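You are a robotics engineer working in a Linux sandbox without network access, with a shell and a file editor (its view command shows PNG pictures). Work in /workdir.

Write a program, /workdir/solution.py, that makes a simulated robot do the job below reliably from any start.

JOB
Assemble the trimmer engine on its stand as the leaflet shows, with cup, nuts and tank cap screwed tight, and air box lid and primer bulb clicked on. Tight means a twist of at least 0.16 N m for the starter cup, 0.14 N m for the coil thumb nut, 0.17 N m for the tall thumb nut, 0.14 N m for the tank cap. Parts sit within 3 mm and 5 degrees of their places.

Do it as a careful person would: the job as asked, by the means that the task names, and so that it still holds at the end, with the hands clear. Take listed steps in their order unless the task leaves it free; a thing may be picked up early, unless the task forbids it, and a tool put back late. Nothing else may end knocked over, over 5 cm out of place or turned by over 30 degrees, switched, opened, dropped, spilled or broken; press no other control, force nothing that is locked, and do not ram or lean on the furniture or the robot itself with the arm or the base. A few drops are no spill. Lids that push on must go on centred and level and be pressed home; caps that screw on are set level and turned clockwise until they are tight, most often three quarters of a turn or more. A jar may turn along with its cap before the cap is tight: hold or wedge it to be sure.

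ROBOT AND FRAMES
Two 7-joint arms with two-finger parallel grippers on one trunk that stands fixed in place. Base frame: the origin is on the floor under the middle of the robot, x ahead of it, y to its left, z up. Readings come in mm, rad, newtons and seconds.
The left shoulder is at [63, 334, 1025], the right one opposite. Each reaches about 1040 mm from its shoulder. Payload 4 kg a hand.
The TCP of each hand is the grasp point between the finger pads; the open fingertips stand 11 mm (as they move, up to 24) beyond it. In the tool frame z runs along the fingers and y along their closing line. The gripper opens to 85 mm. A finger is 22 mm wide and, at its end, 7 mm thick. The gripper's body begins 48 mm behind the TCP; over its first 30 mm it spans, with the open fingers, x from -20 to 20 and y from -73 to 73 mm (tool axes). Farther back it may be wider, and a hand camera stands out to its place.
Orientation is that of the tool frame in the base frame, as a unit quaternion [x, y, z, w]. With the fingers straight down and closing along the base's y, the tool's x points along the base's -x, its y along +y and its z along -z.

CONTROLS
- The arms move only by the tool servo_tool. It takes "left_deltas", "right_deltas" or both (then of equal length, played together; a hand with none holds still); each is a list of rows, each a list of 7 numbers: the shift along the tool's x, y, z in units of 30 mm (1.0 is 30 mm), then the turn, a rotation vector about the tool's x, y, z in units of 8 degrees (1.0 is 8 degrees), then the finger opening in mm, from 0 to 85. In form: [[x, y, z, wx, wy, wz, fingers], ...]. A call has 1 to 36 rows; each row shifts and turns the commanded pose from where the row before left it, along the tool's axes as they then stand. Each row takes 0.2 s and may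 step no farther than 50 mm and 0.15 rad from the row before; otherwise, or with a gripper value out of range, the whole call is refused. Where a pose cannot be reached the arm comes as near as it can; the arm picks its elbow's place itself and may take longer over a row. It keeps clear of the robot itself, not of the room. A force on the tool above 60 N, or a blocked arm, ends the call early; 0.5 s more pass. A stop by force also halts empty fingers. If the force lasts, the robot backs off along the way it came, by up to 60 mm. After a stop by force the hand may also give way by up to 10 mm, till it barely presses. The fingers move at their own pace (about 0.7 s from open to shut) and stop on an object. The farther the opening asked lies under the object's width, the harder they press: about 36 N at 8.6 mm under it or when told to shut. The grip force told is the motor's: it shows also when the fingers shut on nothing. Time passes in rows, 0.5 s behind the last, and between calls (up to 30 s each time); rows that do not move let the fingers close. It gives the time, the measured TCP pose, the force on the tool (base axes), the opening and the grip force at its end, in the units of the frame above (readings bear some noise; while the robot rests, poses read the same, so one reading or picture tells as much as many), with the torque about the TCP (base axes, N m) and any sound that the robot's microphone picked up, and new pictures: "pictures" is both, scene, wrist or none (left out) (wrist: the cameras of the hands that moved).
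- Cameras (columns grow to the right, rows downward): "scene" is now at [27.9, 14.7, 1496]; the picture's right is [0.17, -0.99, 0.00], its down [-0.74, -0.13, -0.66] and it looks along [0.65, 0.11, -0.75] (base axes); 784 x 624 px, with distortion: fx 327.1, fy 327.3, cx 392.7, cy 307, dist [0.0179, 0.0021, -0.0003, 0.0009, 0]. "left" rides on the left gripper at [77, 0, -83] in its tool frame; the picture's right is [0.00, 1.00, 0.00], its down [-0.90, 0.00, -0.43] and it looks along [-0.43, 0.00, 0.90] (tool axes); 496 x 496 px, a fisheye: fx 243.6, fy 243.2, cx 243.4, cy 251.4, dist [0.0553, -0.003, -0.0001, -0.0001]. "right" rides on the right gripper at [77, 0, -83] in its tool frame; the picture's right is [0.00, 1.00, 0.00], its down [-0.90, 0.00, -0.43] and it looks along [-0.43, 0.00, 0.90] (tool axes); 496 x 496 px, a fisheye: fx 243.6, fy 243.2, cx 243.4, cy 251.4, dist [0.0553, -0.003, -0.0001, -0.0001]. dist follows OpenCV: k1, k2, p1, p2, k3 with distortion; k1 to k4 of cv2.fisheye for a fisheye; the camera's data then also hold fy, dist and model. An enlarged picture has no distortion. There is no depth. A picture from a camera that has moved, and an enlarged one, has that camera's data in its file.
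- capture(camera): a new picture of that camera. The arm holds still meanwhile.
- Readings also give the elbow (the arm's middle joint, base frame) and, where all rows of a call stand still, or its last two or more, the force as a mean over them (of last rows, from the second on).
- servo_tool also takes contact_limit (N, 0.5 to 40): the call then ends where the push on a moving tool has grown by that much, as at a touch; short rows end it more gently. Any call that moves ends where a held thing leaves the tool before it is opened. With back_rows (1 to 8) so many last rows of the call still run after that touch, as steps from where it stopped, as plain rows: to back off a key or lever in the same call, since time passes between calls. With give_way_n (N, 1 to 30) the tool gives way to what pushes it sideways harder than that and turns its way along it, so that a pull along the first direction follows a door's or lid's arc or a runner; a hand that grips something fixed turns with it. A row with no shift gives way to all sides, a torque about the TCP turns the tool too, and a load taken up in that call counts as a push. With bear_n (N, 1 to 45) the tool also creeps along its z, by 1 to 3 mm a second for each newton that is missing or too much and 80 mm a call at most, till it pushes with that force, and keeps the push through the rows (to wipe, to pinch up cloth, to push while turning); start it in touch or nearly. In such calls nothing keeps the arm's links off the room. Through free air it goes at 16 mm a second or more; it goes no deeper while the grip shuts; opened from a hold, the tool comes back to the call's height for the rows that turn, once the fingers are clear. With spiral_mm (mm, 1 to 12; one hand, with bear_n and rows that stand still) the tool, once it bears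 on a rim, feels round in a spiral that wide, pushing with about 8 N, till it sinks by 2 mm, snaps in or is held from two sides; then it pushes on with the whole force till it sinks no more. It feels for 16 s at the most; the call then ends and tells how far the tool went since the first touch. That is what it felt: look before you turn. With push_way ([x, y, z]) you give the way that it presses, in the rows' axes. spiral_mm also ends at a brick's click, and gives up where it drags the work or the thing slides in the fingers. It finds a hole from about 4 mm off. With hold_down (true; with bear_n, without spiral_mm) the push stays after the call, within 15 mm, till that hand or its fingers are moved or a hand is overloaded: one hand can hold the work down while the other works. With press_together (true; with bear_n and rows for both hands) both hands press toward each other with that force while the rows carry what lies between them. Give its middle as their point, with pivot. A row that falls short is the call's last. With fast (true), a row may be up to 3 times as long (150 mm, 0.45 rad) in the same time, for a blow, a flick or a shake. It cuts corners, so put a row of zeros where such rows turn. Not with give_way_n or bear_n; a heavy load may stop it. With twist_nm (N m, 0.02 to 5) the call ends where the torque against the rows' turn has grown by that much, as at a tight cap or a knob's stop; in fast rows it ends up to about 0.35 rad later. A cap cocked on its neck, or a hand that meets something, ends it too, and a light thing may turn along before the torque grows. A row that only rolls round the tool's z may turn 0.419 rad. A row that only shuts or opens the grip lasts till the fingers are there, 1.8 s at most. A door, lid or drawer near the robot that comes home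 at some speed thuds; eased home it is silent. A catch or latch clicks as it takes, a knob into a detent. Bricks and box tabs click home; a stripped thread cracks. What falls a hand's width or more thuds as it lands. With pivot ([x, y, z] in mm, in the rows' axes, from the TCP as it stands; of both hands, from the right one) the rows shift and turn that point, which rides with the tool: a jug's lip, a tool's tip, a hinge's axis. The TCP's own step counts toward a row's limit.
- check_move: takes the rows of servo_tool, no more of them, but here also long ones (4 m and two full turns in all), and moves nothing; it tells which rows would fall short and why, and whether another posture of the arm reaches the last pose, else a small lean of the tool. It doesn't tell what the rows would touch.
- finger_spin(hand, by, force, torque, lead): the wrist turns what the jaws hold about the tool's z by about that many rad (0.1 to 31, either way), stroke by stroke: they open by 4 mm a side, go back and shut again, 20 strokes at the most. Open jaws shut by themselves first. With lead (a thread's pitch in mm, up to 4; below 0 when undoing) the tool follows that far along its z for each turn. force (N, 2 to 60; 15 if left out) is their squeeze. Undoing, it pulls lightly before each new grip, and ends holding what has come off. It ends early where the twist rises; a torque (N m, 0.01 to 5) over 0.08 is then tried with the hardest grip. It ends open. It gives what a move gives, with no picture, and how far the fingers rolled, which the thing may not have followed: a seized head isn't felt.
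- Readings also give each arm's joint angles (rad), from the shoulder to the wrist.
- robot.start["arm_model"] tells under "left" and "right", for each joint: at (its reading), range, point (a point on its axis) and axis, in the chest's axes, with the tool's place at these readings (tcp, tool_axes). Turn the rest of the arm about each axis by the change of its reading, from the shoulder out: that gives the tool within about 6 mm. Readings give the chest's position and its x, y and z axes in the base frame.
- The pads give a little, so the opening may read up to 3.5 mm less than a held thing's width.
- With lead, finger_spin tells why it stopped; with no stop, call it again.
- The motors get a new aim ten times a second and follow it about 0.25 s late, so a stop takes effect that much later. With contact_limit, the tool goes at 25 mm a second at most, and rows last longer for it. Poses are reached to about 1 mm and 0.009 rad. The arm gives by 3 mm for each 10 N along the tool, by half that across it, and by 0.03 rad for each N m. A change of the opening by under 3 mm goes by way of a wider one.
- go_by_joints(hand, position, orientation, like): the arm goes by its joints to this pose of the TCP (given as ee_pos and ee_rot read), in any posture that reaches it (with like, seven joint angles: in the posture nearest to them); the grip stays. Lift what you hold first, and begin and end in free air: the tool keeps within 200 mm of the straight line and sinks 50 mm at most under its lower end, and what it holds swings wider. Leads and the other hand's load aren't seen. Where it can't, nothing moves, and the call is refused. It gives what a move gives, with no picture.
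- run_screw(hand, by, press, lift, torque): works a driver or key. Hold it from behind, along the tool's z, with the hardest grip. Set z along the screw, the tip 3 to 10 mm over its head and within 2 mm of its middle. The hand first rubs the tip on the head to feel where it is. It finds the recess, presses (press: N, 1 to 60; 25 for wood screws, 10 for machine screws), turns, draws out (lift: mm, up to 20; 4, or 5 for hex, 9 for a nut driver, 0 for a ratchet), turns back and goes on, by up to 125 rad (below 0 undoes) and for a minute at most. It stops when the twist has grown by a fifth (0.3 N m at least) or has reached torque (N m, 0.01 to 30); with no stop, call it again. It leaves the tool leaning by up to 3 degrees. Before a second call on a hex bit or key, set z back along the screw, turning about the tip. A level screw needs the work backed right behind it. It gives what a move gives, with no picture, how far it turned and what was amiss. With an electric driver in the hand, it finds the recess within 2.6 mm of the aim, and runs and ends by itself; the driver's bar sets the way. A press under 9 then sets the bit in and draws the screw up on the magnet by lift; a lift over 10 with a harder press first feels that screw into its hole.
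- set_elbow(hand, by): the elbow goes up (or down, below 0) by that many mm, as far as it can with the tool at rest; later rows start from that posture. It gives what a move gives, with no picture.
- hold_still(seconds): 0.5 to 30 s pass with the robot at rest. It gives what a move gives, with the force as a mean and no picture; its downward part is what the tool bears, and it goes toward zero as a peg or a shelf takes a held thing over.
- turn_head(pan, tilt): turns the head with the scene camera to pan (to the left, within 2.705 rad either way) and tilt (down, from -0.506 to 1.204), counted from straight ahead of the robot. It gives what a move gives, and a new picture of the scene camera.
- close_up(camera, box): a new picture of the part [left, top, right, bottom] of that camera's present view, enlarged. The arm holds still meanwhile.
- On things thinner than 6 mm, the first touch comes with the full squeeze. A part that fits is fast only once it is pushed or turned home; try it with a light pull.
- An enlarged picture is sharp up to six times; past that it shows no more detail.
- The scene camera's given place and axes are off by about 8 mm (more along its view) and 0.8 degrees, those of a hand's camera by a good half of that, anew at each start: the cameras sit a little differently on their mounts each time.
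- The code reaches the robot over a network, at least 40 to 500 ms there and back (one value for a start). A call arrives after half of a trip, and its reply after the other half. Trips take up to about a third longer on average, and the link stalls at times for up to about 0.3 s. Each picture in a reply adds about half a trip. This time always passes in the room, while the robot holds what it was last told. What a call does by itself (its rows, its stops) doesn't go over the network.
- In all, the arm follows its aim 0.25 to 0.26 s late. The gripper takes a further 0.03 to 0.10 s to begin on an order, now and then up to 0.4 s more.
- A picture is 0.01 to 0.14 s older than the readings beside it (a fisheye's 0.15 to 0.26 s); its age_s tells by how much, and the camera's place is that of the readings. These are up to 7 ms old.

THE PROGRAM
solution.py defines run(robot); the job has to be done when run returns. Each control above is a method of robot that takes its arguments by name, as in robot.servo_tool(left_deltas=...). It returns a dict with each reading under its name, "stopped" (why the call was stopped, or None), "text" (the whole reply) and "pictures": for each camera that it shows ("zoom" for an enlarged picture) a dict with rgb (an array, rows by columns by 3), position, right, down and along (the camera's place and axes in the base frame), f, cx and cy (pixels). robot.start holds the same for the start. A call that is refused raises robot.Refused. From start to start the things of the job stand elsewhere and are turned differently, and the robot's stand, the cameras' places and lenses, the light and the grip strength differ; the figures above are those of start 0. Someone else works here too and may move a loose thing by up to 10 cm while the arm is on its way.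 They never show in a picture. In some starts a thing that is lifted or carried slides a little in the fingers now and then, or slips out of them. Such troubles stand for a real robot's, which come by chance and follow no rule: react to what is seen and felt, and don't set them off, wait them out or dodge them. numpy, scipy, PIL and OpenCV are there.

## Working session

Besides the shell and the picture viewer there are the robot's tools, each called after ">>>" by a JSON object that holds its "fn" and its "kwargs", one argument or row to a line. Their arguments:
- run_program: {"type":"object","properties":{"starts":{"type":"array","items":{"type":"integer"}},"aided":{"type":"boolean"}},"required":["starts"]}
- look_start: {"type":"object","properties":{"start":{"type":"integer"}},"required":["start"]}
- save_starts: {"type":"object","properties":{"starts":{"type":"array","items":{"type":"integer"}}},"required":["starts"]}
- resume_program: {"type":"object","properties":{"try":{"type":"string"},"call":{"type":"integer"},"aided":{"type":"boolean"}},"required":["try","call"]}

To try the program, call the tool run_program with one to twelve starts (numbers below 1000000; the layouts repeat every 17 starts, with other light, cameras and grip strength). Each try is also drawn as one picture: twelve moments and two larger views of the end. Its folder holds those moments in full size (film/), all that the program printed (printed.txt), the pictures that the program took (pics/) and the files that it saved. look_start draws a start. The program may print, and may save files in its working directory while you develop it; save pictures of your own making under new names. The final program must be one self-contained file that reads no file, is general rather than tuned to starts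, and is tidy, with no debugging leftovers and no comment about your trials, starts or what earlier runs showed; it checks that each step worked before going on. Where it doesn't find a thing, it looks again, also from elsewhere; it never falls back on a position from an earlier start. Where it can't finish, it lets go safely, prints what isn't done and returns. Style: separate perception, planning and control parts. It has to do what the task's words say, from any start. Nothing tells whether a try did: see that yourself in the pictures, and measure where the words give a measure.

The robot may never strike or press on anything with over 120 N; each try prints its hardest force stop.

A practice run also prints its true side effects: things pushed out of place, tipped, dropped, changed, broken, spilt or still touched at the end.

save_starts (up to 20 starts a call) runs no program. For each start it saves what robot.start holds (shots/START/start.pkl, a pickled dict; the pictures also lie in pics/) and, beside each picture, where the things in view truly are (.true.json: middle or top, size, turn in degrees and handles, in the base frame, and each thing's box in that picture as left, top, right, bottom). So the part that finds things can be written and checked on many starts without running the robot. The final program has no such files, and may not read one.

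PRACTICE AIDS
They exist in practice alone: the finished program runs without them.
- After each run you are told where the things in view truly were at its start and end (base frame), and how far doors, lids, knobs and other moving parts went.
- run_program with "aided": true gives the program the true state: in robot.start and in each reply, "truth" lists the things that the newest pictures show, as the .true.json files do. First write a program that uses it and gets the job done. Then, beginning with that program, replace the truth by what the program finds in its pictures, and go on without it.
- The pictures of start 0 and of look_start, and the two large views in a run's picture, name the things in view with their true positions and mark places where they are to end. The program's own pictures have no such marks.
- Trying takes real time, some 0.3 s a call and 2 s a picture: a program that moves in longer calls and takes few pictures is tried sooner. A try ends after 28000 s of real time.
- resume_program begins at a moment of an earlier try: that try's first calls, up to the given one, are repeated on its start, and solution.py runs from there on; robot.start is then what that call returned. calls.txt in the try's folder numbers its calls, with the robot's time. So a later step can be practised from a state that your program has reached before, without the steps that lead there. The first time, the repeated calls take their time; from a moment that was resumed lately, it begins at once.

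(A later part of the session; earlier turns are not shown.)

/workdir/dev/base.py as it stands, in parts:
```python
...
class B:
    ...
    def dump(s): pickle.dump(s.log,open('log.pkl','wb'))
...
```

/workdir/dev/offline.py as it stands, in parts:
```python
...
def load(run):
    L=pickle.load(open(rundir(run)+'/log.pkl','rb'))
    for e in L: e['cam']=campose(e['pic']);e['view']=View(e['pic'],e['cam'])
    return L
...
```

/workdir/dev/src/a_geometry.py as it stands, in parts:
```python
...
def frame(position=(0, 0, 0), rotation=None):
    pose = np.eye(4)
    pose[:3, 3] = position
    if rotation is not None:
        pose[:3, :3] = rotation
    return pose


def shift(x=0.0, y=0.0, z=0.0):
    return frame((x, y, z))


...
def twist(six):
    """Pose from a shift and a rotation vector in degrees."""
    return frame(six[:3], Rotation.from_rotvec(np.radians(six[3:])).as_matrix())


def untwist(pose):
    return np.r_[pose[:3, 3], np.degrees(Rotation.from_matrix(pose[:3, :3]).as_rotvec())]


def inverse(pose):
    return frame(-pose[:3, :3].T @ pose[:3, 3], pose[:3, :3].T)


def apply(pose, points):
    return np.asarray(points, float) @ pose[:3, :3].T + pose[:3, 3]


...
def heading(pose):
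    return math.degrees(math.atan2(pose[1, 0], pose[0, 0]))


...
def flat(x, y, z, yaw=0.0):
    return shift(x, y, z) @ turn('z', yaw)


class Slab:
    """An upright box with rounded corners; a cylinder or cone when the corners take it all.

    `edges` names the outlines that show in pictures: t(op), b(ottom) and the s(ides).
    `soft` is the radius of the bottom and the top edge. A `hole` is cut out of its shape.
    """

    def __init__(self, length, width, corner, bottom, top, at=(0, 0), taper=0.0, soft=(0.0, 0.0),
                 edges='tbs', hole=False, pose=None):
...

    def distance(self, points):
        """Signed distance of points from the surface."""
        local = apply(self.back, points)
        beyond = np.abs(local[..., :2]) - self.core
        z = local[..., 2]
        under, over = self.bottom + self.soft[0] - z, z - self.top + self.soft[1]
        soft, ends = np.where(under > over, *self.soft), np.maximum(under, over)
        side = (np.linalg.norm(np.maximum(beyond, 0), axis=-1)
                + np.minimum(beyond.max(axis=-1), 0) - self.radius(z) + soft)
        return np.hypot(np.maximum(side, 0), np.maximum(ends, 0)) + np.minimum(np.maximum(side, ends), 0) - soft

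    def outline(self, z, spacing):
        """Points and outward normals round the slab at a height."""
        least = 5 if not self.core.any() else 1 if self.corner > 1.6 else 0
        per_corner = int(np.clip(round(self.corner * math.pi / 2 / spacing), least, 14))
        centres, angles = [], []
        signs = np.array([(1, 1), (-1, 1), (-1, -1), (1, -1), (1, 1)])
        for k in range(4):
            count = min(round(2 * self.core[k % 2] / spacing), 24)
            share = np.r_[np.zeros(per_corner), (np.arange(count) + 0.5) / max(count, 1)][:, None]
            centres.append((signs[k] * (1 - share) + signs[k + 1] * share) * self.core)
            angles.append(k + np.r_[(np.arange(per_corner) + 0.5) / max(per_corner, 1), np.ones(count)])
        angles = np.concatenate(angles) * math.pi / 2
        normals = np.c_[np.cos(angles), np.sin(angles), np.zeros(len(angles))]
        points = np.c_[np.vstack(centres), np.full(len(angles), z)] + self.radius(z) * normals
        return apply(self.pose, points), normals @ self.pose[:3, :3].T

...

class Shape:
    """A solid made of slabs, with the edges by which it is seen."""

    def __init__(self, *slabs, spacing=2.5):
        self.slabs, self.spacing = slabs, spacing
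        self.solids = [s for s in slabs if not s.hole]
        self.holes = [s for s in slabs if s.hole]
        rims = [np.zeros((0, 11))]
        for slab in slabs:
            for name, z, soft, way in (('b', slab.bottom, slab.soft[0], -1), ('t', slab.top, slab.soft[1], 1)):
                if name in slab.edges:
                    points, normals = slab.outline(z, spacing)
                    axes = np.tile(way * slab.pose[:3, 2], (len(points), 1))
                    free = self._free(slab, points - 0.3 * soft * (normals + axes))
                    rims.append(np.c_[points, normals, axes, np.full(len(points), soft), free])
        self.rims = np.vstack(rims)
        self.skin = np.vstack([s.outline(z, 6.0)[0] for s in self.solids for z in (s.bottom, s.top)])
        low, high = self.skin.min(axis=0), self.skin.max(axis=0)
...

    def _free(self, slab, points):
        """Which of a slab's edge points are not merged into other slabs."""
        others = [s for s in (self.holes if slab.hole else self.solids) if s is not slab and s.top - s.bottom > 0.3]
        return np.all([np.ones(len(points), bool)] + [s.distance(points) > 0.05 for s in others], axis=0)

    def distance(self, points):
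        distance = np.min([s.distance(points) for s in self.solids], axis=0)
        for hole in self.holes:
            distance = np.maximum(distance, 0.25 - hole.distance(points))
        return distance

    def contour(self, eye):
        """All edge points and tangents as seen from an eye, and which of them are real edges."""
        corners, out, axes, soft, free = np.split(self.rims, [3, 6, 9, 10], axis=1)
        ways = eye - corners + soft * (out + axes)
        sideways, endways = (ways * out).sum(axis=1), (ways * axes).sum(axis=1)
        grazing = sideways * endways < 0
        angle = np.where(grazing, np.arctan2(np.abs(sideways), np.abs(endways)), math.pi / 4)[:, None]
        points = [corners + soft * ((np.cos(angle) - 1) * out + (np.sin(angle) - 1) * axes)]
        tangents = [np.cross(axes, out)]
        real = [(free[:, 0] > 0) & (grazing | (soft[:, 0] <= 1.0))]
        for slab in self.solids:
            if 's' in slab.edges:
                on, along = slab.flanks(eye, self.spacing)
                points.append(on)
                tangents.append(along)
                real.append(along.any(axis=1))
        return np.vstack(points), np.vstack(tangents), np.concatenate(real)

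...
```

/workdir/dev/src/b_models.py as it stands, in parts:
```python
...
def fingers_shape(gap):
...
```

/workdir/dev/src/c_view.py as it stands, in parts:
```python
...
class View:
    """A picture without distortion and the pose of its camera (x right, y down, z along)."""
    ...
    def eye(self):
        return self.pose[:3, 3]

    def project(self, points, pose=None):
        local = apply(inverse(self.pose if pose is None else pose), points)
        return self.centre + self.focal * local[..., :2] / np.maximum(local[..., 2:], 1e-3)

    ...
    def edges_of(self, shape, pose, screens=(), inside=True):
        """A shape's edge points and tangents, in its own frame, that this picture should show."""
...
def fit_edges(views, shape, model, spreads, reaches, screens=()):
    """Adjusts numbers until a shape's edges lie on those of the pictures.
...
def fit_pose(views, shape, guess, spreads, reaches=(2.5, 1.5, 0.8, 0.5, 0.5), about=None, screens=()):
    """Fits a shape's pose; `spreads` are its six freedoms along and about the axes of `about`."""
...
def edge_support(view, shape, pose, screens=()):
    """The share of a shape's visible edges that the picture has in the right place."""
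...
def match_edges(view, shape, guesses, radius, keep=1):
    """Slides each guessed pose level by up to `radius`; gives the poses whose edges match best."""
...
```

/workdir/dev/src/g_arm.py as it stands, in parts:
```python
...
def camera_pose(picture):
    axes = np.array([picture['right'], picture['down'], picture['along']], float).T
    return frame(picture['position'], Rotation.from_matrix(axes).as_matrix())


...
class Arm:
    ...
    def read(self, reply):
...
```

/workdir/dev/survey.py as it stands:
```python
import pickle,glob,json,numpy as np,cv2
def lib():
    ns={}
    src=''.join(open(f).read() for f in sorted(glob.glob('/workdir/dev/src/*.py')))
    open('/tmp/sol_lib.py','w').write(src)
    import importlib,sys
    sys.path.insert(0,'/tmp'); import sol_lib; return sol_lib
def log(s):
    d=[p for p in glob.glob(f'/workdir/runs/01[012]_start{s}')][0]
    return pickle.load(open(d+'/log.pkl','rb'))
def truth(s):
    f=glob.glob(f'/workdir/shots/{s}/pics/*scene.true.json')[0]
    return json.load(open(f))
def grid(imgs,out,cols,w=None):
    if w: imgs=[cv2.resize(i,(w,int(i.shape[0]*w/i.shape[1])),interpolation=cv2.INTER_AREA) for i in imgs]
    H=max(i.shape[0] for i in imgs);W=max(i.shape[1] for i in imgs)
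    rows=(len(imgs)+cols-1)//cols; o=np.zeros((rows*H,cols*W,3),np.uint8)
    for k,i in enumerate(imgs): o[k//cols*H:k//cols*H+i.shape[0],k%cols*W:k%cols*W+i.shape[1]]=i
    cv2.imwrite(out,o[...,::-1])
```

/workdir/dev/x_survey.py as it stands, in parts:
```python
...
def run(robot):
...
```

View /workdir/dev/m.png

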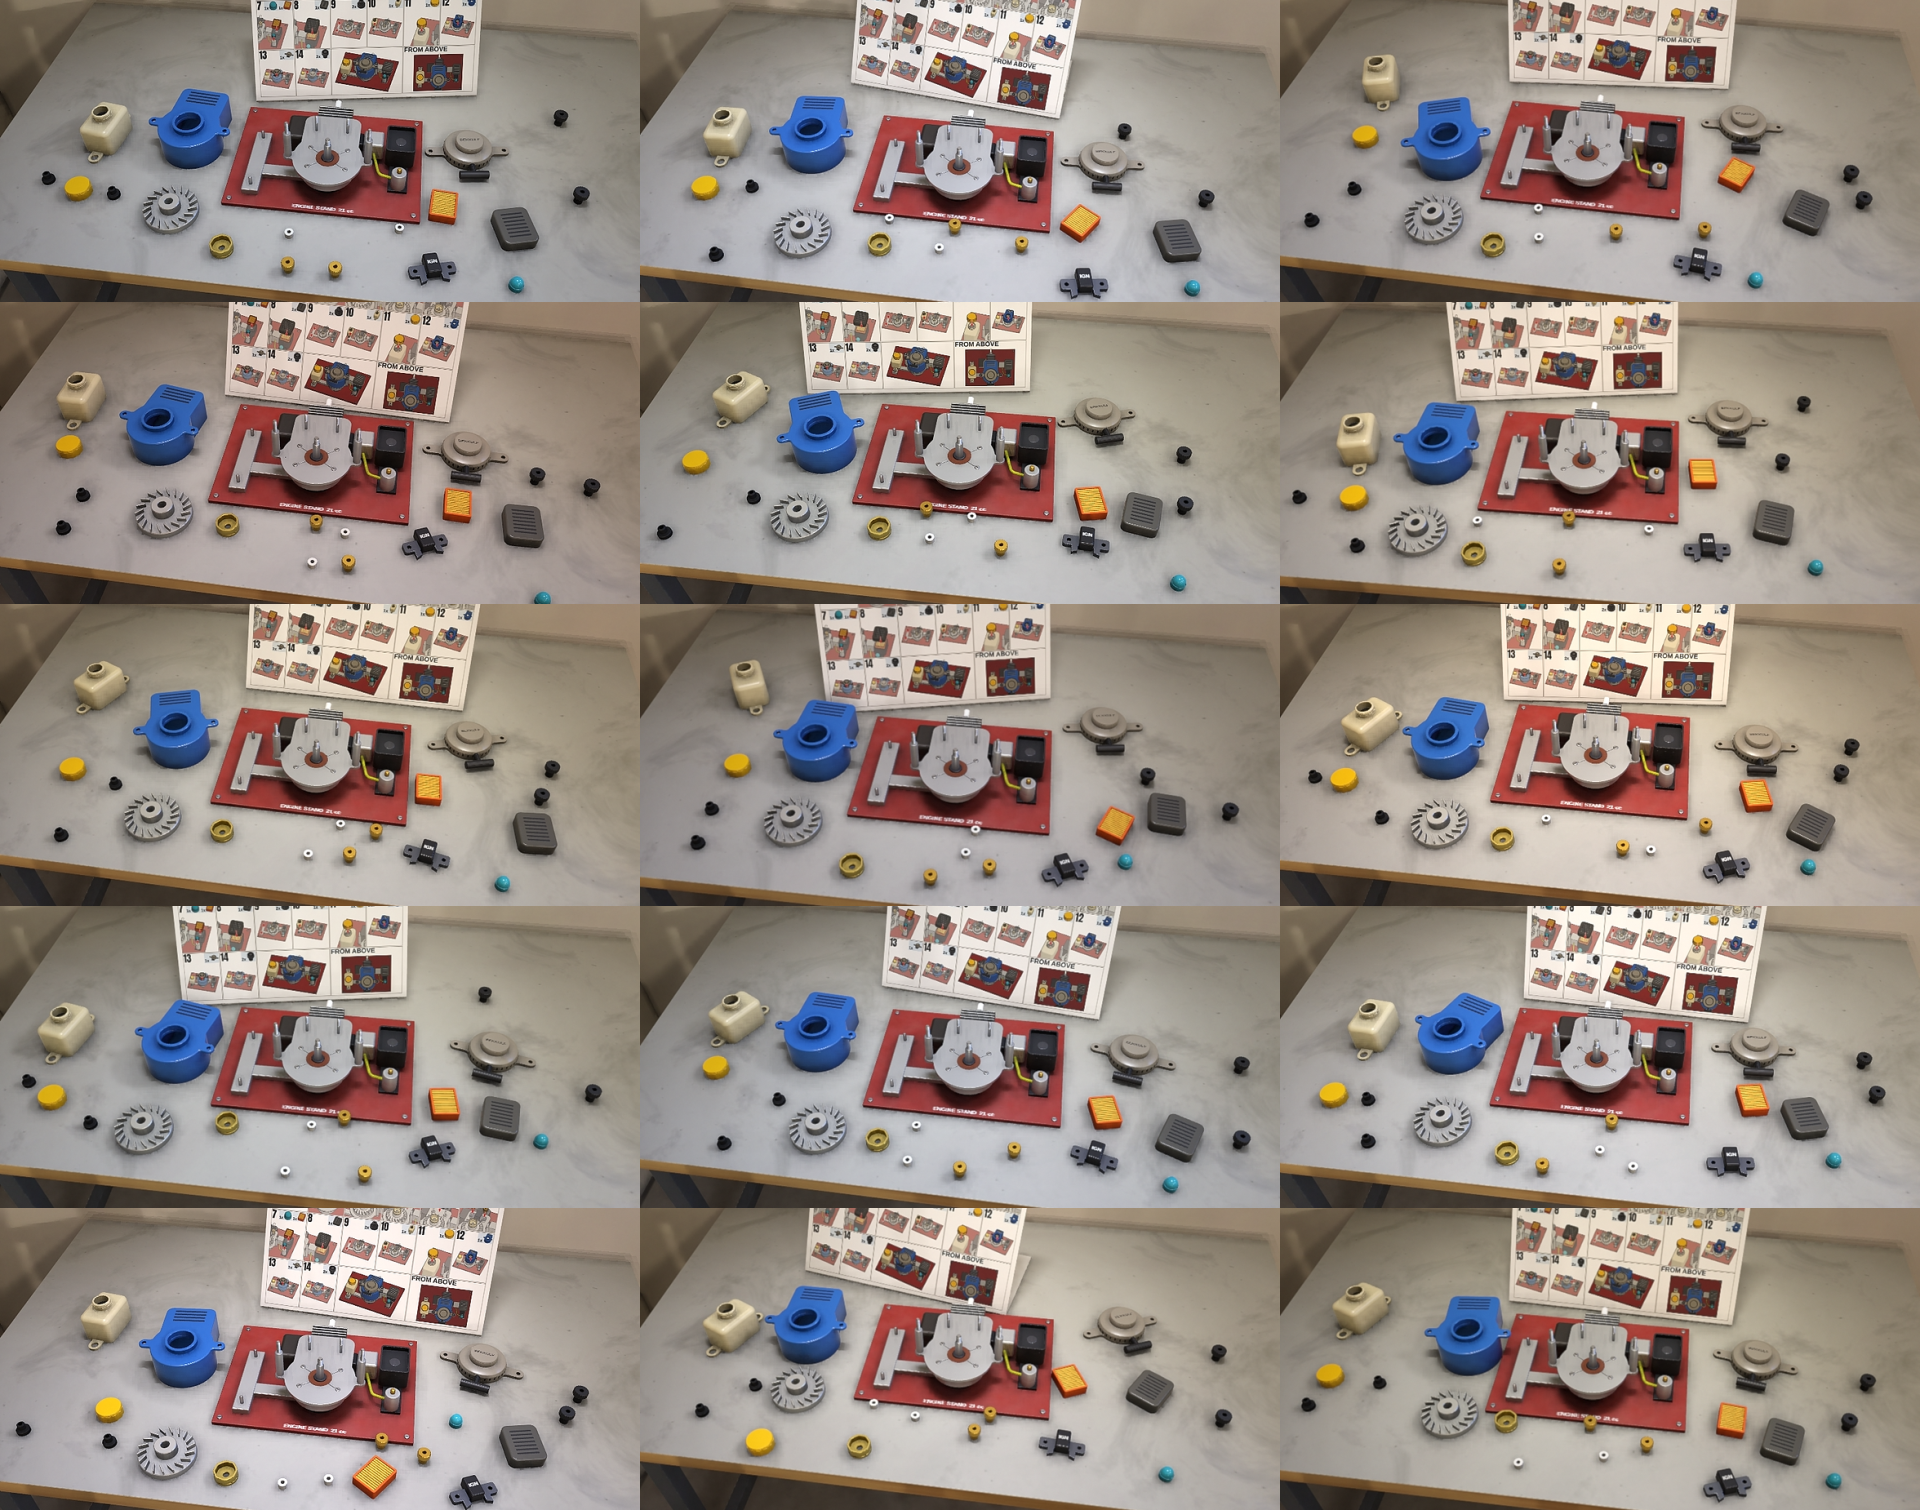

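```bash
cd /workdir/dev; cat >> survey.py <<'E'
np.set_printoptions(suppress=True,precision=2,linewidth=170)
S=lib()
def view(e):
    v=S.View(e,e['pose'],[(S.fingers_shape(85),e['tool'])] if e.get('tool') is not None else [])
    return v
def draw(v,items,k=1,im=None,col=(0,255,0),screens=()):
    if im is None: im=cv2.resize(v.rgb,None,fx=k,fy=k,interpolation=cv2.INTER_CUBIC)
    for shape,pose in items:
        P,T=v.edges_of(shape,pose,screens)
        for u in v.project(S.apply(pose,P)): cv2.circle(im,tuple(np.round(((u+0.5)*k-0.5)*16).astype(int)),14,col,-1,cv2.LINE_AA,4)
    return im
E
cat > t.py <<'E'
from survey import *
import time
ims=[]
res={}
for s in range(17):
    l=log(s); st=l['stand']
    v=view(l['scene'][4]); t0=time.time()
    st=S.fit_pose([v],S.STAND,st,[10,10,20,0,0,3],reaches=(8,5,3,2,1.5,1))
    print(s,'scene',st[:3,3],round(S.heading(st),2),'sup %.2f'%S.edge_support(v,S.STAND,st),'%.1fs'%(time.time()-t0))
    res[s]={'scene':st}
    for a in ('left','right'):
        t0=time.time()
        vs=[view(e) for e in l[a]]
        g=S.match_edges(vs[0],S.STAND,[S.flat(*st[:3,3],S.heading(st))],35)[0]
        model=lambda n,c:(c@S.twist(n[:6]),g@S.twist(np.r_[n[6:9],0,0,n[9]]))
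        n=S.fit_edges(vs,S.STAND,model,[5,5,5,.5,.5,.5,10,10,20,2],(10,7,5,3,2,1.2,.8,.5,.5))
        for w in vs: w.pose,p=model(n,w.pose)
        print('   ',a,p[:3,3],round(S.heading(p),2),n[:6],np.array([S.edge_support(w,S.STAND,p) for w in vs]),'%.1fs'%(time.time()-t0))
        res[s][a]=(n[:6],p)
        if s==1: ims+=[draw(w,[(S.STAND,p)]) for w in vs]
pickle.dump(res,open('cal_all.pkl','wb'))
grid(ims,'m.png',4)
E
python3 t.py
```

```text
0 scene [693.23  86.81 734.02] 0.04 sup 0.89 1.5s
    left [694.43 100.15 739.44] 0.17 [-3.4   3.67  5.8  -0.15  0.03 -0.01] [0.96 0.95 0.96 0.89] 11.2s
    right [694.39 100.14 738.9 ] 0.17 [ 2.09 -1.1   2.11 -0.09  0.   -0.02] [0.96 0.96 0.94 0.9 ] 14.0s
1 scene [688.86  99.87 715.45] -0.07 sup 0.71 1.8s
    left [703.05  92.31 724.61] 0.27 [ 5.35 -9.3  -3.78 -2.39 -0.66  0.33] [0.22 0.27 0.32 0.29] 9.8s
    right [694.54 100.27 739.38] -0.61 [-1.71 -3.74 -8.09  0.47  0.38  0.15] [0.96 0.94 0.93 0.9 ] 10.2s
2 scene [690.66 118.6  743.98] -0.32 sup 0.80 1.4s
    left [694.56 100.57 739.96] -0.34 [-6.27  0.76  6.38 -0.03  0.25  0.25] [0.94 0.9  0.94 0.84] 12.0s
    right [695.55 100.25 739.27] 0.06 [-3.32  3.03  0.69 -0.12  0.44 -0.11] [0.97 0.95 0.95 0.9 ] 9.4s
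3 scene [688.64 104.19 743.26] -0.69 sup 0.80 1.3s
    left [694.5  100.59 740.18] -0.55 [ 2.75 -2.86  8.08  0.52  0.06  0.76] [0.92 0.91 0.94 0.87] 8.6s
    right [694.   100.21 738.08] 0.14 [ 1.87 -6.45 -2.58  0.23  0.2  -0.29] [0.96 0.96 0.94 0.89] 9.0s
4 scene [689.46  99.73 745.77] 0.25 sup 0.89 1.5s
    left [695.06  99.78 738.22] 0.11 [-2.79 -1.13 -6.69  0.    0.17 -0.58] [0.95 0.91 0.94 0.87] 8.6s
    right [695.   100.18 738.92] -0.17 [-0.51 -4.53  1.29  0.16  0.1  -0.15] [0.96 0.96 0.92 0.9 ] 13.5s
5 scene [684.8  124.51 737.05] 1.86 sup 0.82 1.4s
    left [694.57 100.19 739.52] -0.04 [-1.45  1.29 -3.4   0.47  0.39 -0.03] [0.96 0.94 0.97 0.92] 6.6s
    right [694.26 100.02 738.64] -0.06 [ 0.46  1.82 -1.42  0.08  0.13 -0.05] [0.96 0.94 0.94 0.91] 10.2s
6 scene [702.82 106.14 727.89] 0.16 sup 0.87 2.4s
    left [695.01  99.62 740.39] 0.39 [-3.45 -0.01  5.99 -0.27  0.31 -0.28] [0.97 0.94 0.97 0.92] 11.6s
    right [695.03 100.14 739.57] 0.17 [-0.7   3.3  -0.42 -0.23 -0.6   0.2 ] [0.97 0.95 0.93 0.88] 14.9s
7 scene [673.19 104.3  737.42] 0.44 sup 0.76 2.5s
    left [694.27 100.08 739.78] -0.06 [-3.62  0.09 -1.91  0.41 -0.07  0.19] [0.95 0.95 0.97 0.92] 12.1s
    right [694.92 100.1  739.19] -0.1 [-0.16 -3.1  -7.94  0.12 -0.22 -0.2 ] [0.96 0.92 0.91 0.85] 14.5s
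8 scene [704.26 106.72 736.82] 0.78 sup 0.87 1.7s
    left [694.79  99.94 739.  ] -0.09 [ 3.65  0.91  4.65  0.26 -0.12 -0.22] [0.94 0.91 0.94 0.86] 14.7s
    right [694.73  99.74 738.69] -0.03 [ 2.6   0.11 -3.5   0.27  0.12  0.41] [0.95 0.96 0.95 0.91] 12.8s
9 scene [691.44 100.85 747.11] 0.22 sup 0.85 1.3s
    left [694.89  99.84 740.12] 0.04 [ 0.01 -0.29 -6.04 -0.03  0.19  0.18] [0.96 0.94 0.97 0.89] 13.4s
    right [695.12 100.03 737.51] -0.08 [-0.65  2.52  4.08 -0.36  0.26  0.42] [0.89 0.87 0.86 0.81] 8.1s
10 scene [698.25  85.22 735.16] 0.28 sup 0.75 1.8s
    left [694.4   99.35 738.48] 0.25 [-2.17  2.52  4.1  -0.22 -0.09  0.3 ] [0.96 0.94 0.96 0.87] 13.4s
    right [694.59  99.43 739.58] 0.32 [-0.1  -0.16  0.91 -0.07 -0.24 -0.37] [0.95 0.95 0.95 0.88] 11.9s
11 scene [694.92 105.29 741.89] 0.48 sup 0.92 1.4s
    left [694.6  100.37 741.73] -0.32 [1.17 2.25 7.55 0.02 0.29 0.47] [0.95 0.93 0.97 0.84] 13.8s
    right [695.1  100.03 738.1 ] 0.79 [ 2.84  1.64  5.29 -0.55  0.16 -0.94] [0.81 0.93 0.93 0.88] 16.0s
12 scene [670.81  95.67 729.06] -0.69 sup 0.72 2.3s
    left [694.65 100.13 739.3 ] 0.03 [-1.09 -3.01 -4.22 -0.24  0.16  0.29] [0.94 0.95 0.93 0.91] 10.9s
    right [694.65 100.25 738.69] -0.08 [ 1.89  2.72  1.51  0.07  0.19 -0.14] [0.94 0.92 0.9  0.84] 7.8s
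13 scene [714.27 103.51 738.23] -0.03 sup 0.88 2.3s
    left [694.81  99.62 739.33] 0.35 [ 1.7  -0.02 13.82  0.29 -0.04 -0.44] [0.82 0.83 0.85 0.78] 14.7s
    right [694.48  98.97 738.96] 1.1 [ 3.65  1.32  6.14  0.33 -0.53 -0.82] [0.66 0.94 0.93 0.9 ] 14.0s
14 scene [686.36 109.58 737.55] -0.01 sup 0.72 1.4s
    left [694.51  99.82 738.86] -0.12 [-1.19  2.   12.23  0.02 -0.19 -0.03] [0.85 0.81 0.84 0.76] 7.8s
    right [694.75  99.98 739.16] 0.29 [-3.04  5.61 -3.19  0.28 -0.37 -0.07] [0.87 0.85 0.86 0.74] 13.1s
15 scene [694.86 105.84 732.13] 0.4 sup 0.88 1.6s
    left [694.31  99.98 738.86] -0.07 [ 0.33 -3.55  0.84  0.56 -0.03  0.08] [0.95 0.94 0.95 0.86] 13.2s
    right [694.88  99.49 738.33] 0.06 [-1.32  3.37  0.25  0.09  0.41 -0.14] [0.97 0.96 0.93 0.86] 14.4s
16 scene [678.86  96.45 747.33] -1.0 sup 0.82 2.4s
    left [694.64 100.17 738.94] 0.01 [-0.5  -1.32  2.55 -0.18 -0.44 -0.35] [0.95 0.93 0.95 0.86] 14.5s
    right [694.98 100.29 738.83] 0.03 [ 1.56 -0.39  3.15  0.12  0.16 -0.24] [0.95 0.96 0.93 0.88] 14.5s
```

View /workdir/dev/m.png

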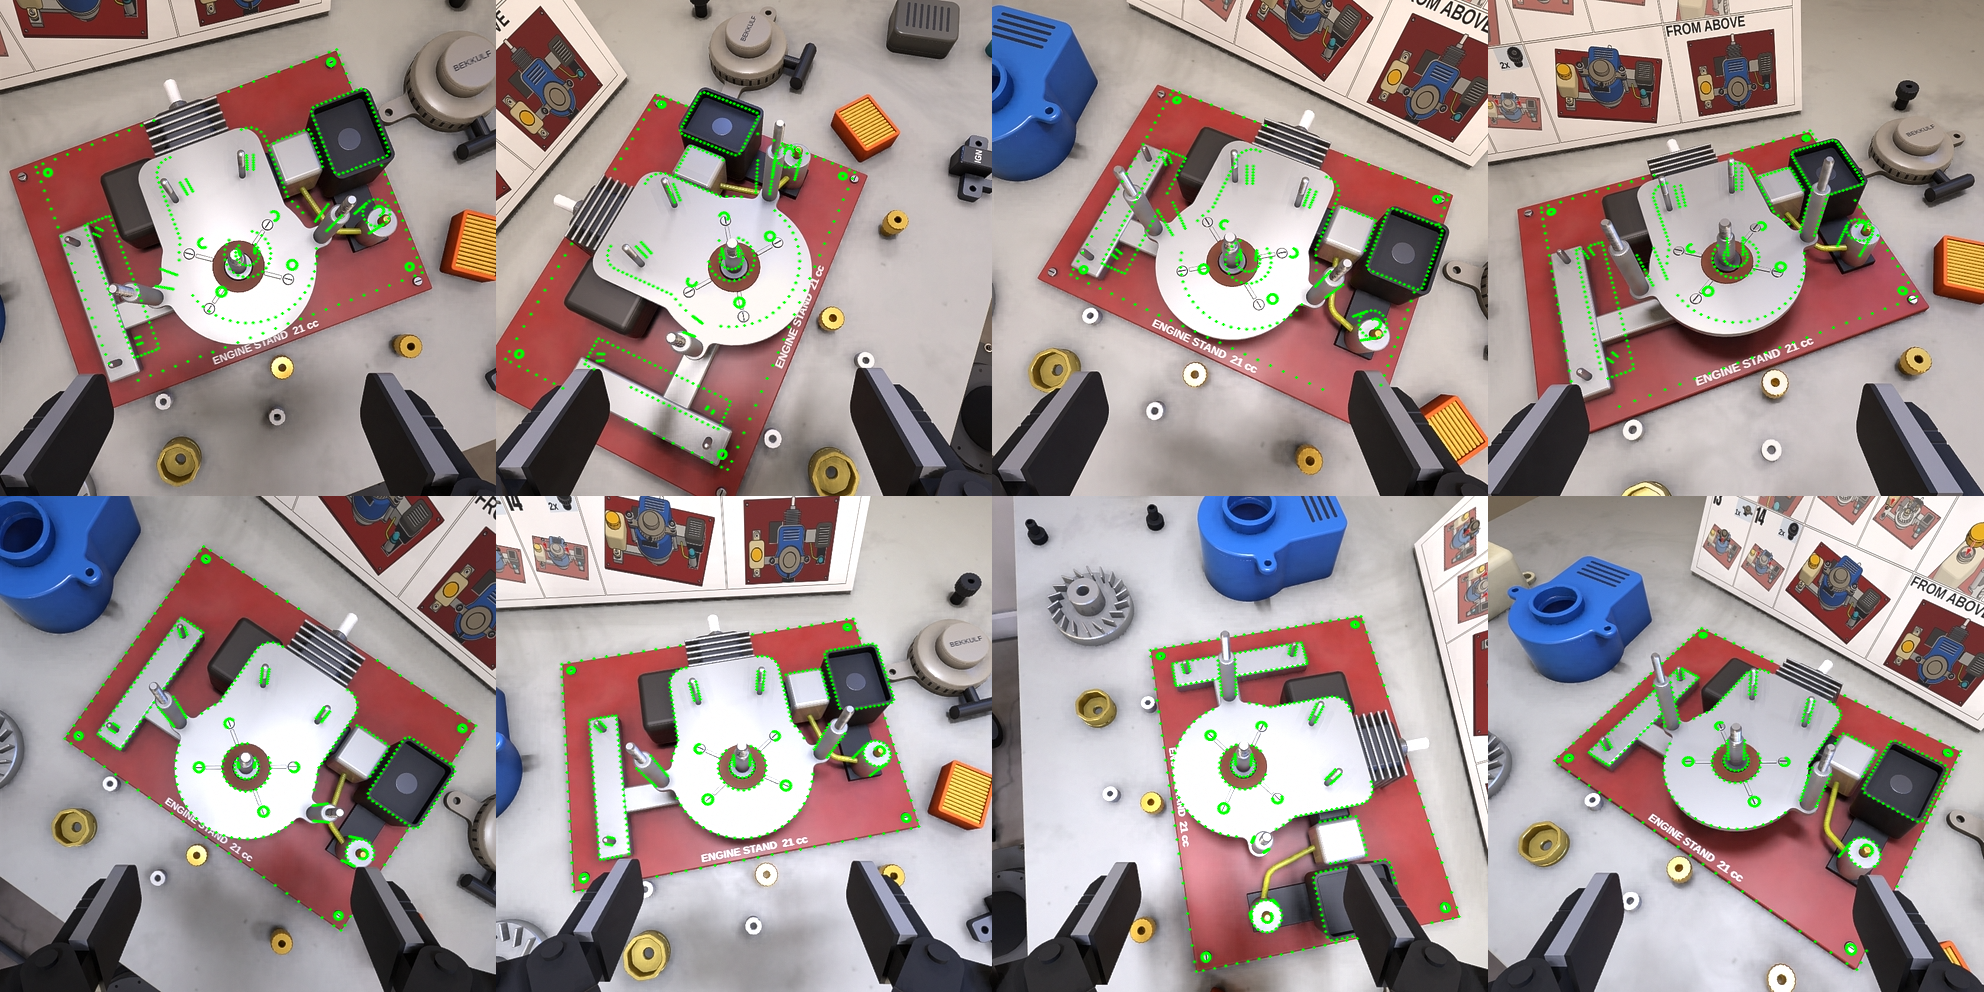

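```bash
cd /workdir/dev; cat > t.py <<'E'
from survey import *
for s in range(17):
    st=pickle.load(open(f'/workdir/shots/{s}/start.pkl','rb'))
    o=[]
    for a in ('left','right'):
        p=st['pictures'][a]; tool=S.frame(st[a+'_ee_pos'],S.Rotation.from_quat(st[a+'_ee_rot']).as_matrix())
        o.append((S.untwist(S.inverse(tool@S.CAMERA_MOUNT)@S.camera_pose(p)),round(p['f'],1),round(p['cx'],1),round(p['cy'],1)))
    print(s,*o[0],'|',*o[1], st['chest position'])
print(st['pictures']['left'].keys())
E
python3 t.py; cat ../runs/012_start13/calls.txt | cut -c1-220 | head -30
```

```text
0 [ 0.2  -0.51 -0.64  0.12  0.08 -0.04] 243.6 243.4 251.4 | [ 0.3   0.58  0.17  0.06  0.07 -0.04] 243.6 243.4 251.4 [-0.0, -0.2, 1024.7]
1 [-0.3   1.38 -0.12  0.1   0.06 -0.02] 243.6 243.4 251.4 | [-0.1  -0.01 -0.45  0.08  0.08 -0.02] 243.6 243.4 251.4 [-0.0, 0.1, 1024.8]
2 [ 0.85  0.3  -0.25  0.01  0.02  0.09] 243.6 243.4 251.4 | [-0.1   0.17 -0.36 -0.01  0.06  0.05] 243.6 243.4 251.4 [0.1, 0.0, 1024.8]
3 [ 0.4   1.03 -0.06  0.1   0.04  0.11] 243.6 243.4 251.4 | [-0.3   0.13 -0.27  0.09  0.06  0.09] 243.6 243.4 251.4 [-0.0, -0.1, 1024.7]
4 [-0.8   0.36 -0.05 -0.07  0.02  0.04] 243.6 243.4 251.4 | [ 0.1  -0.09 -0.27 -0.03  0.07  0.04] 243.6 243.4 251.4 [-0.1, -0.0, 1024.9]
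5 [-0.4  -0.23 -0.44  0.05  0.03  0.04] 243.6 243.4 251.4 | [ 0.3   0.4  -0.14  0.09  0.05  0.04] 243.6 243.4 251.4 [-0.2, -0.2, 1024.9]
6 [ 0.76 -0.42 -0.59 -0.05 -0.07  0.06] 243.6 243.4 251.4 | [-0.2   0.54  0.26 -0.06 -0.02  0.05] 243.6 243.4 251.4 [-0.0, -0.0, 1024.8]
7 [ 0.25 -0.01 -0.51  0.05 -0.06  0.06] 243.6 243.4 251.4 | [0.   0.54 0.03 0.   0.   0.03] 243.6 243.4 251.4 [-0.1, 0.2, 1024.9]
8 [ 0.75  0.53 -0.25  0.04 -0.05  0.1 ] 243.6 243.4 251.4 | [-0.3   0.4  -0.14 -0.02 -0.01  0.06] 243.6 243.4 251.4 [-0.1, -0.1, 1024.8]
9 [ 0.2   0.94  0.12  0.    0.   -0.07] 243.6 243.4 251.4 | [-0.4  -0.01 -0.29  0.06  0.05 -0.09] 243.6 243.4 251.4 [-0.0, -0.1, 1024.8]
10 [-0.14 -0.24 -0.73  0.12 -0.12  0.03] 243.6 243.4 251.4 | [ 0.2  -0.09 -0.04  0.06 -0.07 -0.  ] 243.6 243.4 251.4 [0.1, 0.1, 1024.7]
11 [ 0.8   0.98 -0.04  0.11  0.06 -0.09] 243.6 243.4 251.4 | [-0.4   0.4  -0.14  0.04  0.02 -0.11] 243.6 243.4 251.4 [-0.0, 0.1, 1024.8]
12 [-0.8   0.4   0.08  0.02  0.02  0.04] 243.6 243.4 251.4 | [-0.1   0.04 -0.31  0.02  0.03  0.05] 243.6 243.4 251.4 [-0.1, -0.1, 1025.0]
13 [ 0.7  -0.19 -0.76  0.03  0.05 -0.08] 243.6 243.4 251.4 | [ 0.    0.76  0.03  0.03  0.08 -0.07] 243.6 243.4 251.4 [-0.0, -0.1, 1024.5]
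14 [ 0.8   0.18 -0.14  0.01 -0.06 -0.01] 243.6 243.4 251.4 | [-0.3   0.4  -0.14  0.03 -0.06  0.01] 243.6 243.4 251.4 [0.1, 0.1, 1024.8]
15 [ 0.5   0.67 -0.01  0.1   0.04 -0.07] 243.6 243.4 251.4 | [-0.1  -0.09 -0.04  0.1   0.02 -0.05] 243.6 243.4 251.4 [0.0, -0.1, 1024.6]
16 [0.15 0.89 0.15 0.04 0.05 0.06] 243.6 243.4 251.4 | [ 0.   -0.01 -0.45  0.02  0.08  0.03] 243.6 243.4 251.4 [-0.1, -0.3, 1024.8]
dict_keys(['position', 'right', 'down', 'along', 'f', 'cx', 'cy', 'fy', 'dist', 'model', 'age_s', 'rgb'])
1 7.7 s go_by_joints
2 16.4 s go_by_joints
3 17.6 s turn_head
4 17.9 s close_up
5 18.3 s close_up
6 18.6 s close_up
7 18.9 s close_up
8 19.2 s close_up
9 23.6 s servo_tool
10 23.8 s close_up
11 26.6 s servo_tool
12 26.8 s close_up
13 30.6 s servo_tool
14 30.8 s close_up
15 33.8 s servo_tool
16 34.0 s close_up
17 38.8 s servo_tool
18 43.7 s servo_tool
19 43.9 s close_up
20 46.7 s servo_tool
21 46.9 s close_up
22 50.8 s servo_tool
23 51.0 s close_up
24 54.3 s servo_tool
25 54.5 s close_up
26 59.1 s servo_tool
```

```bash
cd /workdir/dev; cat > t.py <<'E'
from survey import *
import time
ims=[]
res=pickle.load(open('cal_all.pkl','rb'))
def fit(vs,g,spreads,reaches):
    # camera model with focal scale and radial term
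    f0=[v.focal for v in vs]
    class P:  # pose carrier
        pass
    base=S.View.project
    state={}
    def project(self,points,pose=None):
        pose=self.pose if pose is None else pose
        k=pose[3,:3].copy(); q=pose.copy(); q[3,:3]=0
        local=S.apply(S.inverse(q),points); xy=local[...,:2]/np.maximum(local[...,2:],1e-3)
        r2=(xy**2).sum(-1,keepdims=True)
        return self.centre+self.focal*xy*(1+k[0]/100+k[1]/100*r2)*np.array([1,1+k[2]/100])
    S.View.project=project
    def model(n,c):
        c=c@S.twist(n[:6]); c[3,:3]=n[10:13]; return c,g@S.twist(np.r_[n[6:9],0,0,n[9]])
    n=S.fit_edges(vs,S.STAND,model,spreads,reaches)
    for w in vs: w.pose,p=model(n,w.pose)
    sup=np.array([S.edge_support(w,S.STAND,p) for w in vs])
    im=[draw(w,[(S.STAND,p)]) for w in vs]
    return n,p,sup,im
for s,a in ((13,'left'),(13,'right'),(14,'left'),(14,'right'),(11,'left'),(11,'right'),(9,'right'),(0,'left'),(3,'left')):
    l=log(s); vs=[view(e) for e in l[a]]
    n,p,sup,im=fit(vs,S.flat(695,100,740),[5,5,5,.5,.5,.5,10,10,20,2,3,3,0.5],(7,5,3,2,1.2,.8,.5,.5))
    print(s,a,p[:3,3],round(S.heading(p),2),n[:6],n[10:],sup)
E
python3 t.py
```

```text
13 left [694.82  99.62 739.21] 0.34 [ 1.64  0.08 14.1   0.31 -0.03 -0.44] [ 0.32 -1.15 -0.  ] [0.83 0.84 0.86 0.82]
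13 right [694.46  98.95 738.99] 1.13 [ 3.64  1.3   7.21  0.32 -0.53 -0.85] [-0.36 -0.33  0.06] [0.65 0.93 0.93 0.9 ]
14 left [694.59  99.85 738.8 ] -0.05 [-1.06  1.65 13.68 -0.07 -0.23 -0.11] [-0.18 -0.99 -0.07] [0.87 0.81 0.86 0.78]
14 right [694.74 100.04 739.47] 0.24 [-3.05  4.99 -0.18  0.15 -0.38 -0.02] [-1.05 -0.62 -0.03] [0.84 0.86 0.86 0.73]
11 left [694.65 100.28 741.41] -0.21 [1.3  2.22 5.97 0.01 0.27 0.37] [ 1.13 -1.13 -0.08] [0.96 0.93 0.95 0.87]
11 right [695.09 100.07 738.04] 0.75 [ 2.81  1.6   5.62 -0.57  0.16 -0.89] [ 0.05 -0.57  0.02] [0.8  0.94 0.93 0.88]
9 right [695.11 100.08 737.71] -0.08 [-0.76  2.13  6.13 -0.45  0.28  0.43] [-0.59 -0.91 -0.  ] [0.88 0.88 0.87 0.83]
0 left [694.43 100.15 739.58] 0.19 [-3.42  3.54  6.54 -0.18  0.03 -0.03] [-0.32 -0.08 -0.03] [0.96 0.94 0.96 0.9 ]
3 left [694.54 100.56 740.07] -0.53 [ 2.76 -2.95  8.17  0.49  0.06  0.74] [ 0.3  -0.8  -0.13] [0.92 0.91 0.92 0.9 ]
```

```bash
cd /workdir/dev; cat > t.py <<'E'
from survey import *
res=pickle.load(open('cal_all.pkl','rb'))
for s in (13,11,14,9,3,2,10,7):
  for a in ('left','right'):
    l=log(s); n,p=res[s][a]
    o=[]
    for e in l[a]:
        v=view(e); v.pose=v.pose@S.twist(n)
        about=v.pose@S.shift(0,0,250)
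        q=S.fit_pose([v],S.STAND,p,[2,2,2,.5,.5,.5],(1.5,1,.6,.5),about=about)
        d=S.untwist(S.inverse(about)@q@S.inverse(p)@about)
        o.append('%s %.2f'%(np.array2string(d,precision=1),S.edge_support(v,S.STAND,q)))
    print(s,a[0],' '.join(o))
E
python3 t.py
```

```text
13 l [ 0.4  0.  -0.   0.  -0.1  0. ] 0.89 [-0.1  0.  -0.  -0.1  0.  -0. ] 0.83 [-0.   0.   0.3  0.  -0.1  0. ] 0.86 [-0.3 -0.  -0.4 -0.1  0.1 -0. ] 0.83
13 r [ 1.   0.4  0.1  0.1 -0.2  0.1] 0.96 [-0.  -0.1 -0.3  0.  -0.1 -0. ] 0.94 [ 0.  -0.1  0.2  0.1 -0.1  0. ] 0.93 [-0.4  0.1 -0.1 -0.   0.1 -0.1] 0.93
11 l [-0.2 -0.1  0.3 -0.   0.1 -0. ] 0.96 [ 0.1  0.1  0.1 -0.   0.   0. ] 0.93 [ 0.   0.2  0.1 -0.1 -0.   0.1] 0.97 [ 0.1 -0.1 -1.  -0.  -0.1 -0. ] 0.88
11 r [ 0.7  0.3 -0.1  0.1 -0.2  0. ] 0.95 [-0.1 -0.  -0.1 -0.  -0.1 -0. ] 0.94 [-0.1 -0.1 -0.   0.1 -0.1  0. ] 0.94 [-0.1  0.2 -0.1  0.   0.1 -0.1] 0.89
14 l [-0.2  0.1 -0.3  0.   0.  -0. ] 0.88 [-0.  -0.1 -0.  -0.   0.1  0. ] 0.81 [ 0.  -0.1  0.  -0.1 -0.1  0. ] 0.85 [ 0.1  0.1 -0.1 -0.  -0.   0. ] 0.76
14 r [ 0.3  0.  -0.   0.  -0.1  0. ] 0.90 [ 0.  -0.1 -0.3 -0.1  0.1 -0. ] 0.87 [ 0.  -0.1 -0.1  0.  -0.   0. ] 0.87 [-0.4  0.6  0.2  0.1  0.1 -0.1] 0.79
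9 l [ 0. -0.  0.  0. -0. -0.] 0.97 [-0.1  0.1  0.1  0.  -0.   0. ] 0.94 [-0.1  0.   0.  -0.  -0.   0. ] 0.97 [ 0.1 -0.  -0.1 -0.  -0.  -0. ] 0.90
9 r [-0.   0.1  0.3  0.   0.   0. ] 0.89 [ 0.  -0.2 -0.4 -0.1 -0.  -0. ] 0.88 [ 0.1 -0.   0.1  0.  -0.   0. ] 0.86 [-0.1  0.1 -0.3  0.  -0.  -0. ] 0.80
3 l [-0.4  0.1 -0.1  0.   0.1 -0.1] 0.95 [ 0.1 -0.1  0.2 -0.1  0.2 -0. ] 0.91 [ 0.1 -0.  -0.1  0.  -0.1  0.1] 0.93 [ 0.3  0.3 -0.6 -0.1 -0.1  0.1] 0.86
3 r [ 0.1  0.  -0.3  0.  -0.1  0. ] 0.96 [-0.1  0.1 -0.  -0.2  0.  -0. ] 0.96 [-0.1  0.   0.3  0.1 -0.1  0. ] 0.94 [ 0.2 -0.1 -0.2 -0.1 -0.   0. ] 0.92
2 l [-0.2  0.1  0.1 -0.   0.  -0. ] 0.94 [ 0.  -0.1  0.3 -0.   0.1  0. ] 0.90 [ 0.1 -0.1 -0.2  0.  -0.   0. ] 0.94 [ 0.1  0.1 -0.4 -0.  -0.1  0. ] 0.85
2 r [ 0.1  0.1  0.2  0.  -0.  -0. ] 0.97 [-0.  -0.1 -0.1 -0.1 -0.   0. ] 0.97 [ 0.  -0.1 -0.2  0.   0.1  0. ] 0.95 [-0.1  0.2 -0.1  0.   0.  -0. ] 0.91
10 l [ 0.1  0.  -0.1  0.  -0.  -0. ] 0.96 [-0.1  0.  -0.1  0.   0.  -0. ] 0.94 [-0.1 -0.1  0.2 -0.  -0.1 -0. ] 0.96 [ 0.1  0.1  0.1 -0.   0.1 -0.1] 0.86
10 r [ 0.2  0.1  0.1  0.  -0.   0. ] 0.96 [-0.1 -0.  -0.5 -0.   0.  -0. ] 0.95 [-0.1 -0.1  0.2  0.  -0.   0. ] 0.94 [-0.   0.1  0.3  0.   0.  -0.1] 0.89
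7 l [-0.1 -0.  -0.2 -0.  -0.  -0. ] 0.96 [ 0.   0.   0.1 -0.   0.1  0. ] 0.96 [ 0.   0.  -0.1 -0.  -0.   0. ] 0.96 [ 0.1 -0.1  0.2  0.  -0.   0. ] 0.92
7 r [0.  0.  0.2 0.  0.  0. ] 0.96 [-0.  -0.  -0.5 -0.1  0.  -0. ] 0.93 [0.  0.  0.3 0.  0.1 0. ] 0.92 [ 0.1  0.1  0.3  0.1 -0.  -0.1] 0.84
```

```bash
cd /workdir/dev; python3 - <<'E'
s=open('src/a_geometry.py').read()
old=s[s.index("    def distance(self, points):\n        \"\"\"Signed distance of points from the surface"):s.index("    def outline(self, z, spacing)")]
s=s.replace(old,"")
s=s.replace('''class Shape:
    """A solid made of slabs, with the edges by which it is seen."""

    def __init__(self, *slabs, spacing=2.5):
        self.slabs, self.spacing = slabs, spacing
        self.solids = [s for s in slabs if not s.hole]
        self.holes = [s for s in slabs if s.hole]
''','''class Shape:
    """A solid made of slabs, with the edges by which it is seen."""

    def __init__(self, *slabs, spacing=2.5):
        self.slabs, self.spacing = slabs, spacing
        self.solids = [s for s in slabs if not s.hole]
        self.hollow = np.array([s.hole for s in slabs])
        self.backs = np.array([s.back[:3] for s in slabs]).transpose(1, 2, 0)
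        self.measures = np.array([(*s.core, s.corner, s.taper, s.bottom, s.top, *s.soft) for s in slabs]).T
''')
old=s[s.index("    def _free(self, slab, points)"):s.index("    def contour(self, eye)")]
s=s.replace(old,'''    def _free(self, slab, points):
        """Which of a slab's edge points are not merged into other slabs."""
        others = [s is not slab and s.hole == slab.hole and s.top - s.bottom > 0.3 for s in self.slabs]
        return np.all(self._distances(points)[:, others] > 0.05, axis=1)

    def _distances(self, points):
        """Signed distances of points (rows) from the slabs (columns)."""
        length, width, corner, taper, bottom, top, soft_bottom, soft_top = self.measures
        x, y, z = points @ self.backs[:, :3] + self.backs[:, 3:]
        x, y = np.abs(x) - length, np.abs(y) - width
        under, over = bottom + soft_bottom - z, z - top + soft_top
        soft, ends = np.where(under > over, soft_bottom, soft_top), np.maximum(under, over)
        side = box_distance(x, y) + soft - corner + taper * np.clip((z - bottom) / (top - bottom), 0, 1)
        return box_distance(side, ends) - soft

    def distance(self, points):
        """Signed distance of points from the surface."""
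        each = self._distances(points)
        return np.maximum(each[:, ~self.hollow].min(axis=1), 0.25 - each[:, self.hollow].min(axis=1, initial=1e9))

''')
s=s.replace('''class Slab:''','''def box_distance(a, b):
    """Signed distance from a box, given how far beyond its faces a point lies along two axes."""
    return np.sqrt(np.maximum(a, 0) ** 2 + np.maximum(b, 0) ** 2) + np.minimum(np.maximum(a, b), 0)


class Slab:''')
open('src/a_geometry.py','w').write(s)
E
grep -n taper src/b_models.py
cat > t.py <<'E'
from survey import *
import time,cProfile
l=log(1); vs=[view(e) for e in l['left']]
st=S.flat(688.86,99.87,715.45)
def go():
    g=S.match_edges(vs[0],S.STAND,[S.shift(z=dz)@st for dz in (-30,-20,-10,0,10,20,30)],35)[0];print(g[:3,3])
    model=lambda n,c:(c@S.twist(n[:6]),g@S.twist(np.r_[n[6:9],0,0,n[9]]))
    n=S.fit_edges(vs,S.STAND,model,[5,5,7,.5,.5,.5,10,10,20,2],(8,5,3,2,1.2,.8,.5))
    print(n,model(n,np.eye(4))[1][:3,3])
cProfile.run('go()',sort='tottime')
E
python3 t.py | head -22
```

```text
[693.31 105.4  745.45]
[ 4.94 -1.52 10.67  0.15 -0.16  0.34  0.98 -5.57 -4.87 -0.02] [694.3   99.83 740.58]
         163247 function calls (163231 primitive calls) in 1.468 seconds

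   Ordered by: internal time

   ncalls  tottime  percall  cumtime  percall filename:lineno(function)
     2250    0.476    0.000    0.802    0.000 sol_lib.py:171(_distances)
     4500    0.289    0.000    0.289    0.000 sol_lib.py:70(box_distance)
       70    0.110    0.002    1.012    0.014 sol_lib.py:204(hides)
       84    0.061    0.001    0.061    0.001 {remap}
     2250    0.057    0.000    0.890    0.000 sol_lib.py:181(distance)
     5922    0.053    0.000    0.053    0.000 {method 'reduce' of 'numpy.ufunc' objects}
       28    0.045    0.002    0.119    0.004 sol_lib.py:439(edges_near)
      315    0.039    0.000    0.131    0.000 sol_lib.py:109(flanks)
     1688    0.034    0.000    0.045    0.000 _index_tricks_impl.py:344(__getitem__)
     3223    0.027    0.000    0.029    0.000 _methods.py:98(_clip)
       56    0.023    0.000    0.025    0.000 _linalg.py:2442(lstsq)
     1593    0.023    0.000    0.024    0.000 sol_lib.py:45(apply)
        1    0.013    0.013    1.201    1.201 sol_lib.py:491(fit_edges)
      420    0.012    0.000    0.027    0.000 sol_lib.py:414(project)
        7    0.012    0.002    0.022    0.003 {built-in method builtins.sum}Traceback (most recent call last):
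  File "/workdir/dev/t.py", line 10, in <module>
    cProfile.run('go()',sort='tottime')
    ~~~~~~~~~~~~^^^^^^^^^^^^^^^^^^^^^^^
    return _pyprofile._Utils(Profile).run(statement, filename, sort)
           ~~~~~~~~~~~~~~~~~~~~~~~~~~~~~~^^^^^^^^^^^^^^^^^^^^^^^^^^^
    self._show(prof, filename, sort)
    ~~~~~~~~~~^^^^^^^^^^^^^^^^^^^^^^
    prof.print_stats(sort)
    ~~~~~~~~~~~~~~~~^^^^^^
    pstats.Stats(self).strip_dirs().sort_stats(*sort).print_stats()
    ~~~~~~~~~~~~~~~~~~~~~~~~~~~~~~~~~~~~~~~~~~~~~~~~~~~~~~~~~~~~~^^
    self.print_line(func)
    ~~~~~~~~~~~~~~~^^^^^^
    print(func_std_string(func), file=self.stream)
    ~~~~~^^^^^^^^^^^^^^^^^^^^^^^^^^^^^^^^^^^^^^^^^
BrokenPipeError: [Errno 32] Broken pipe
```

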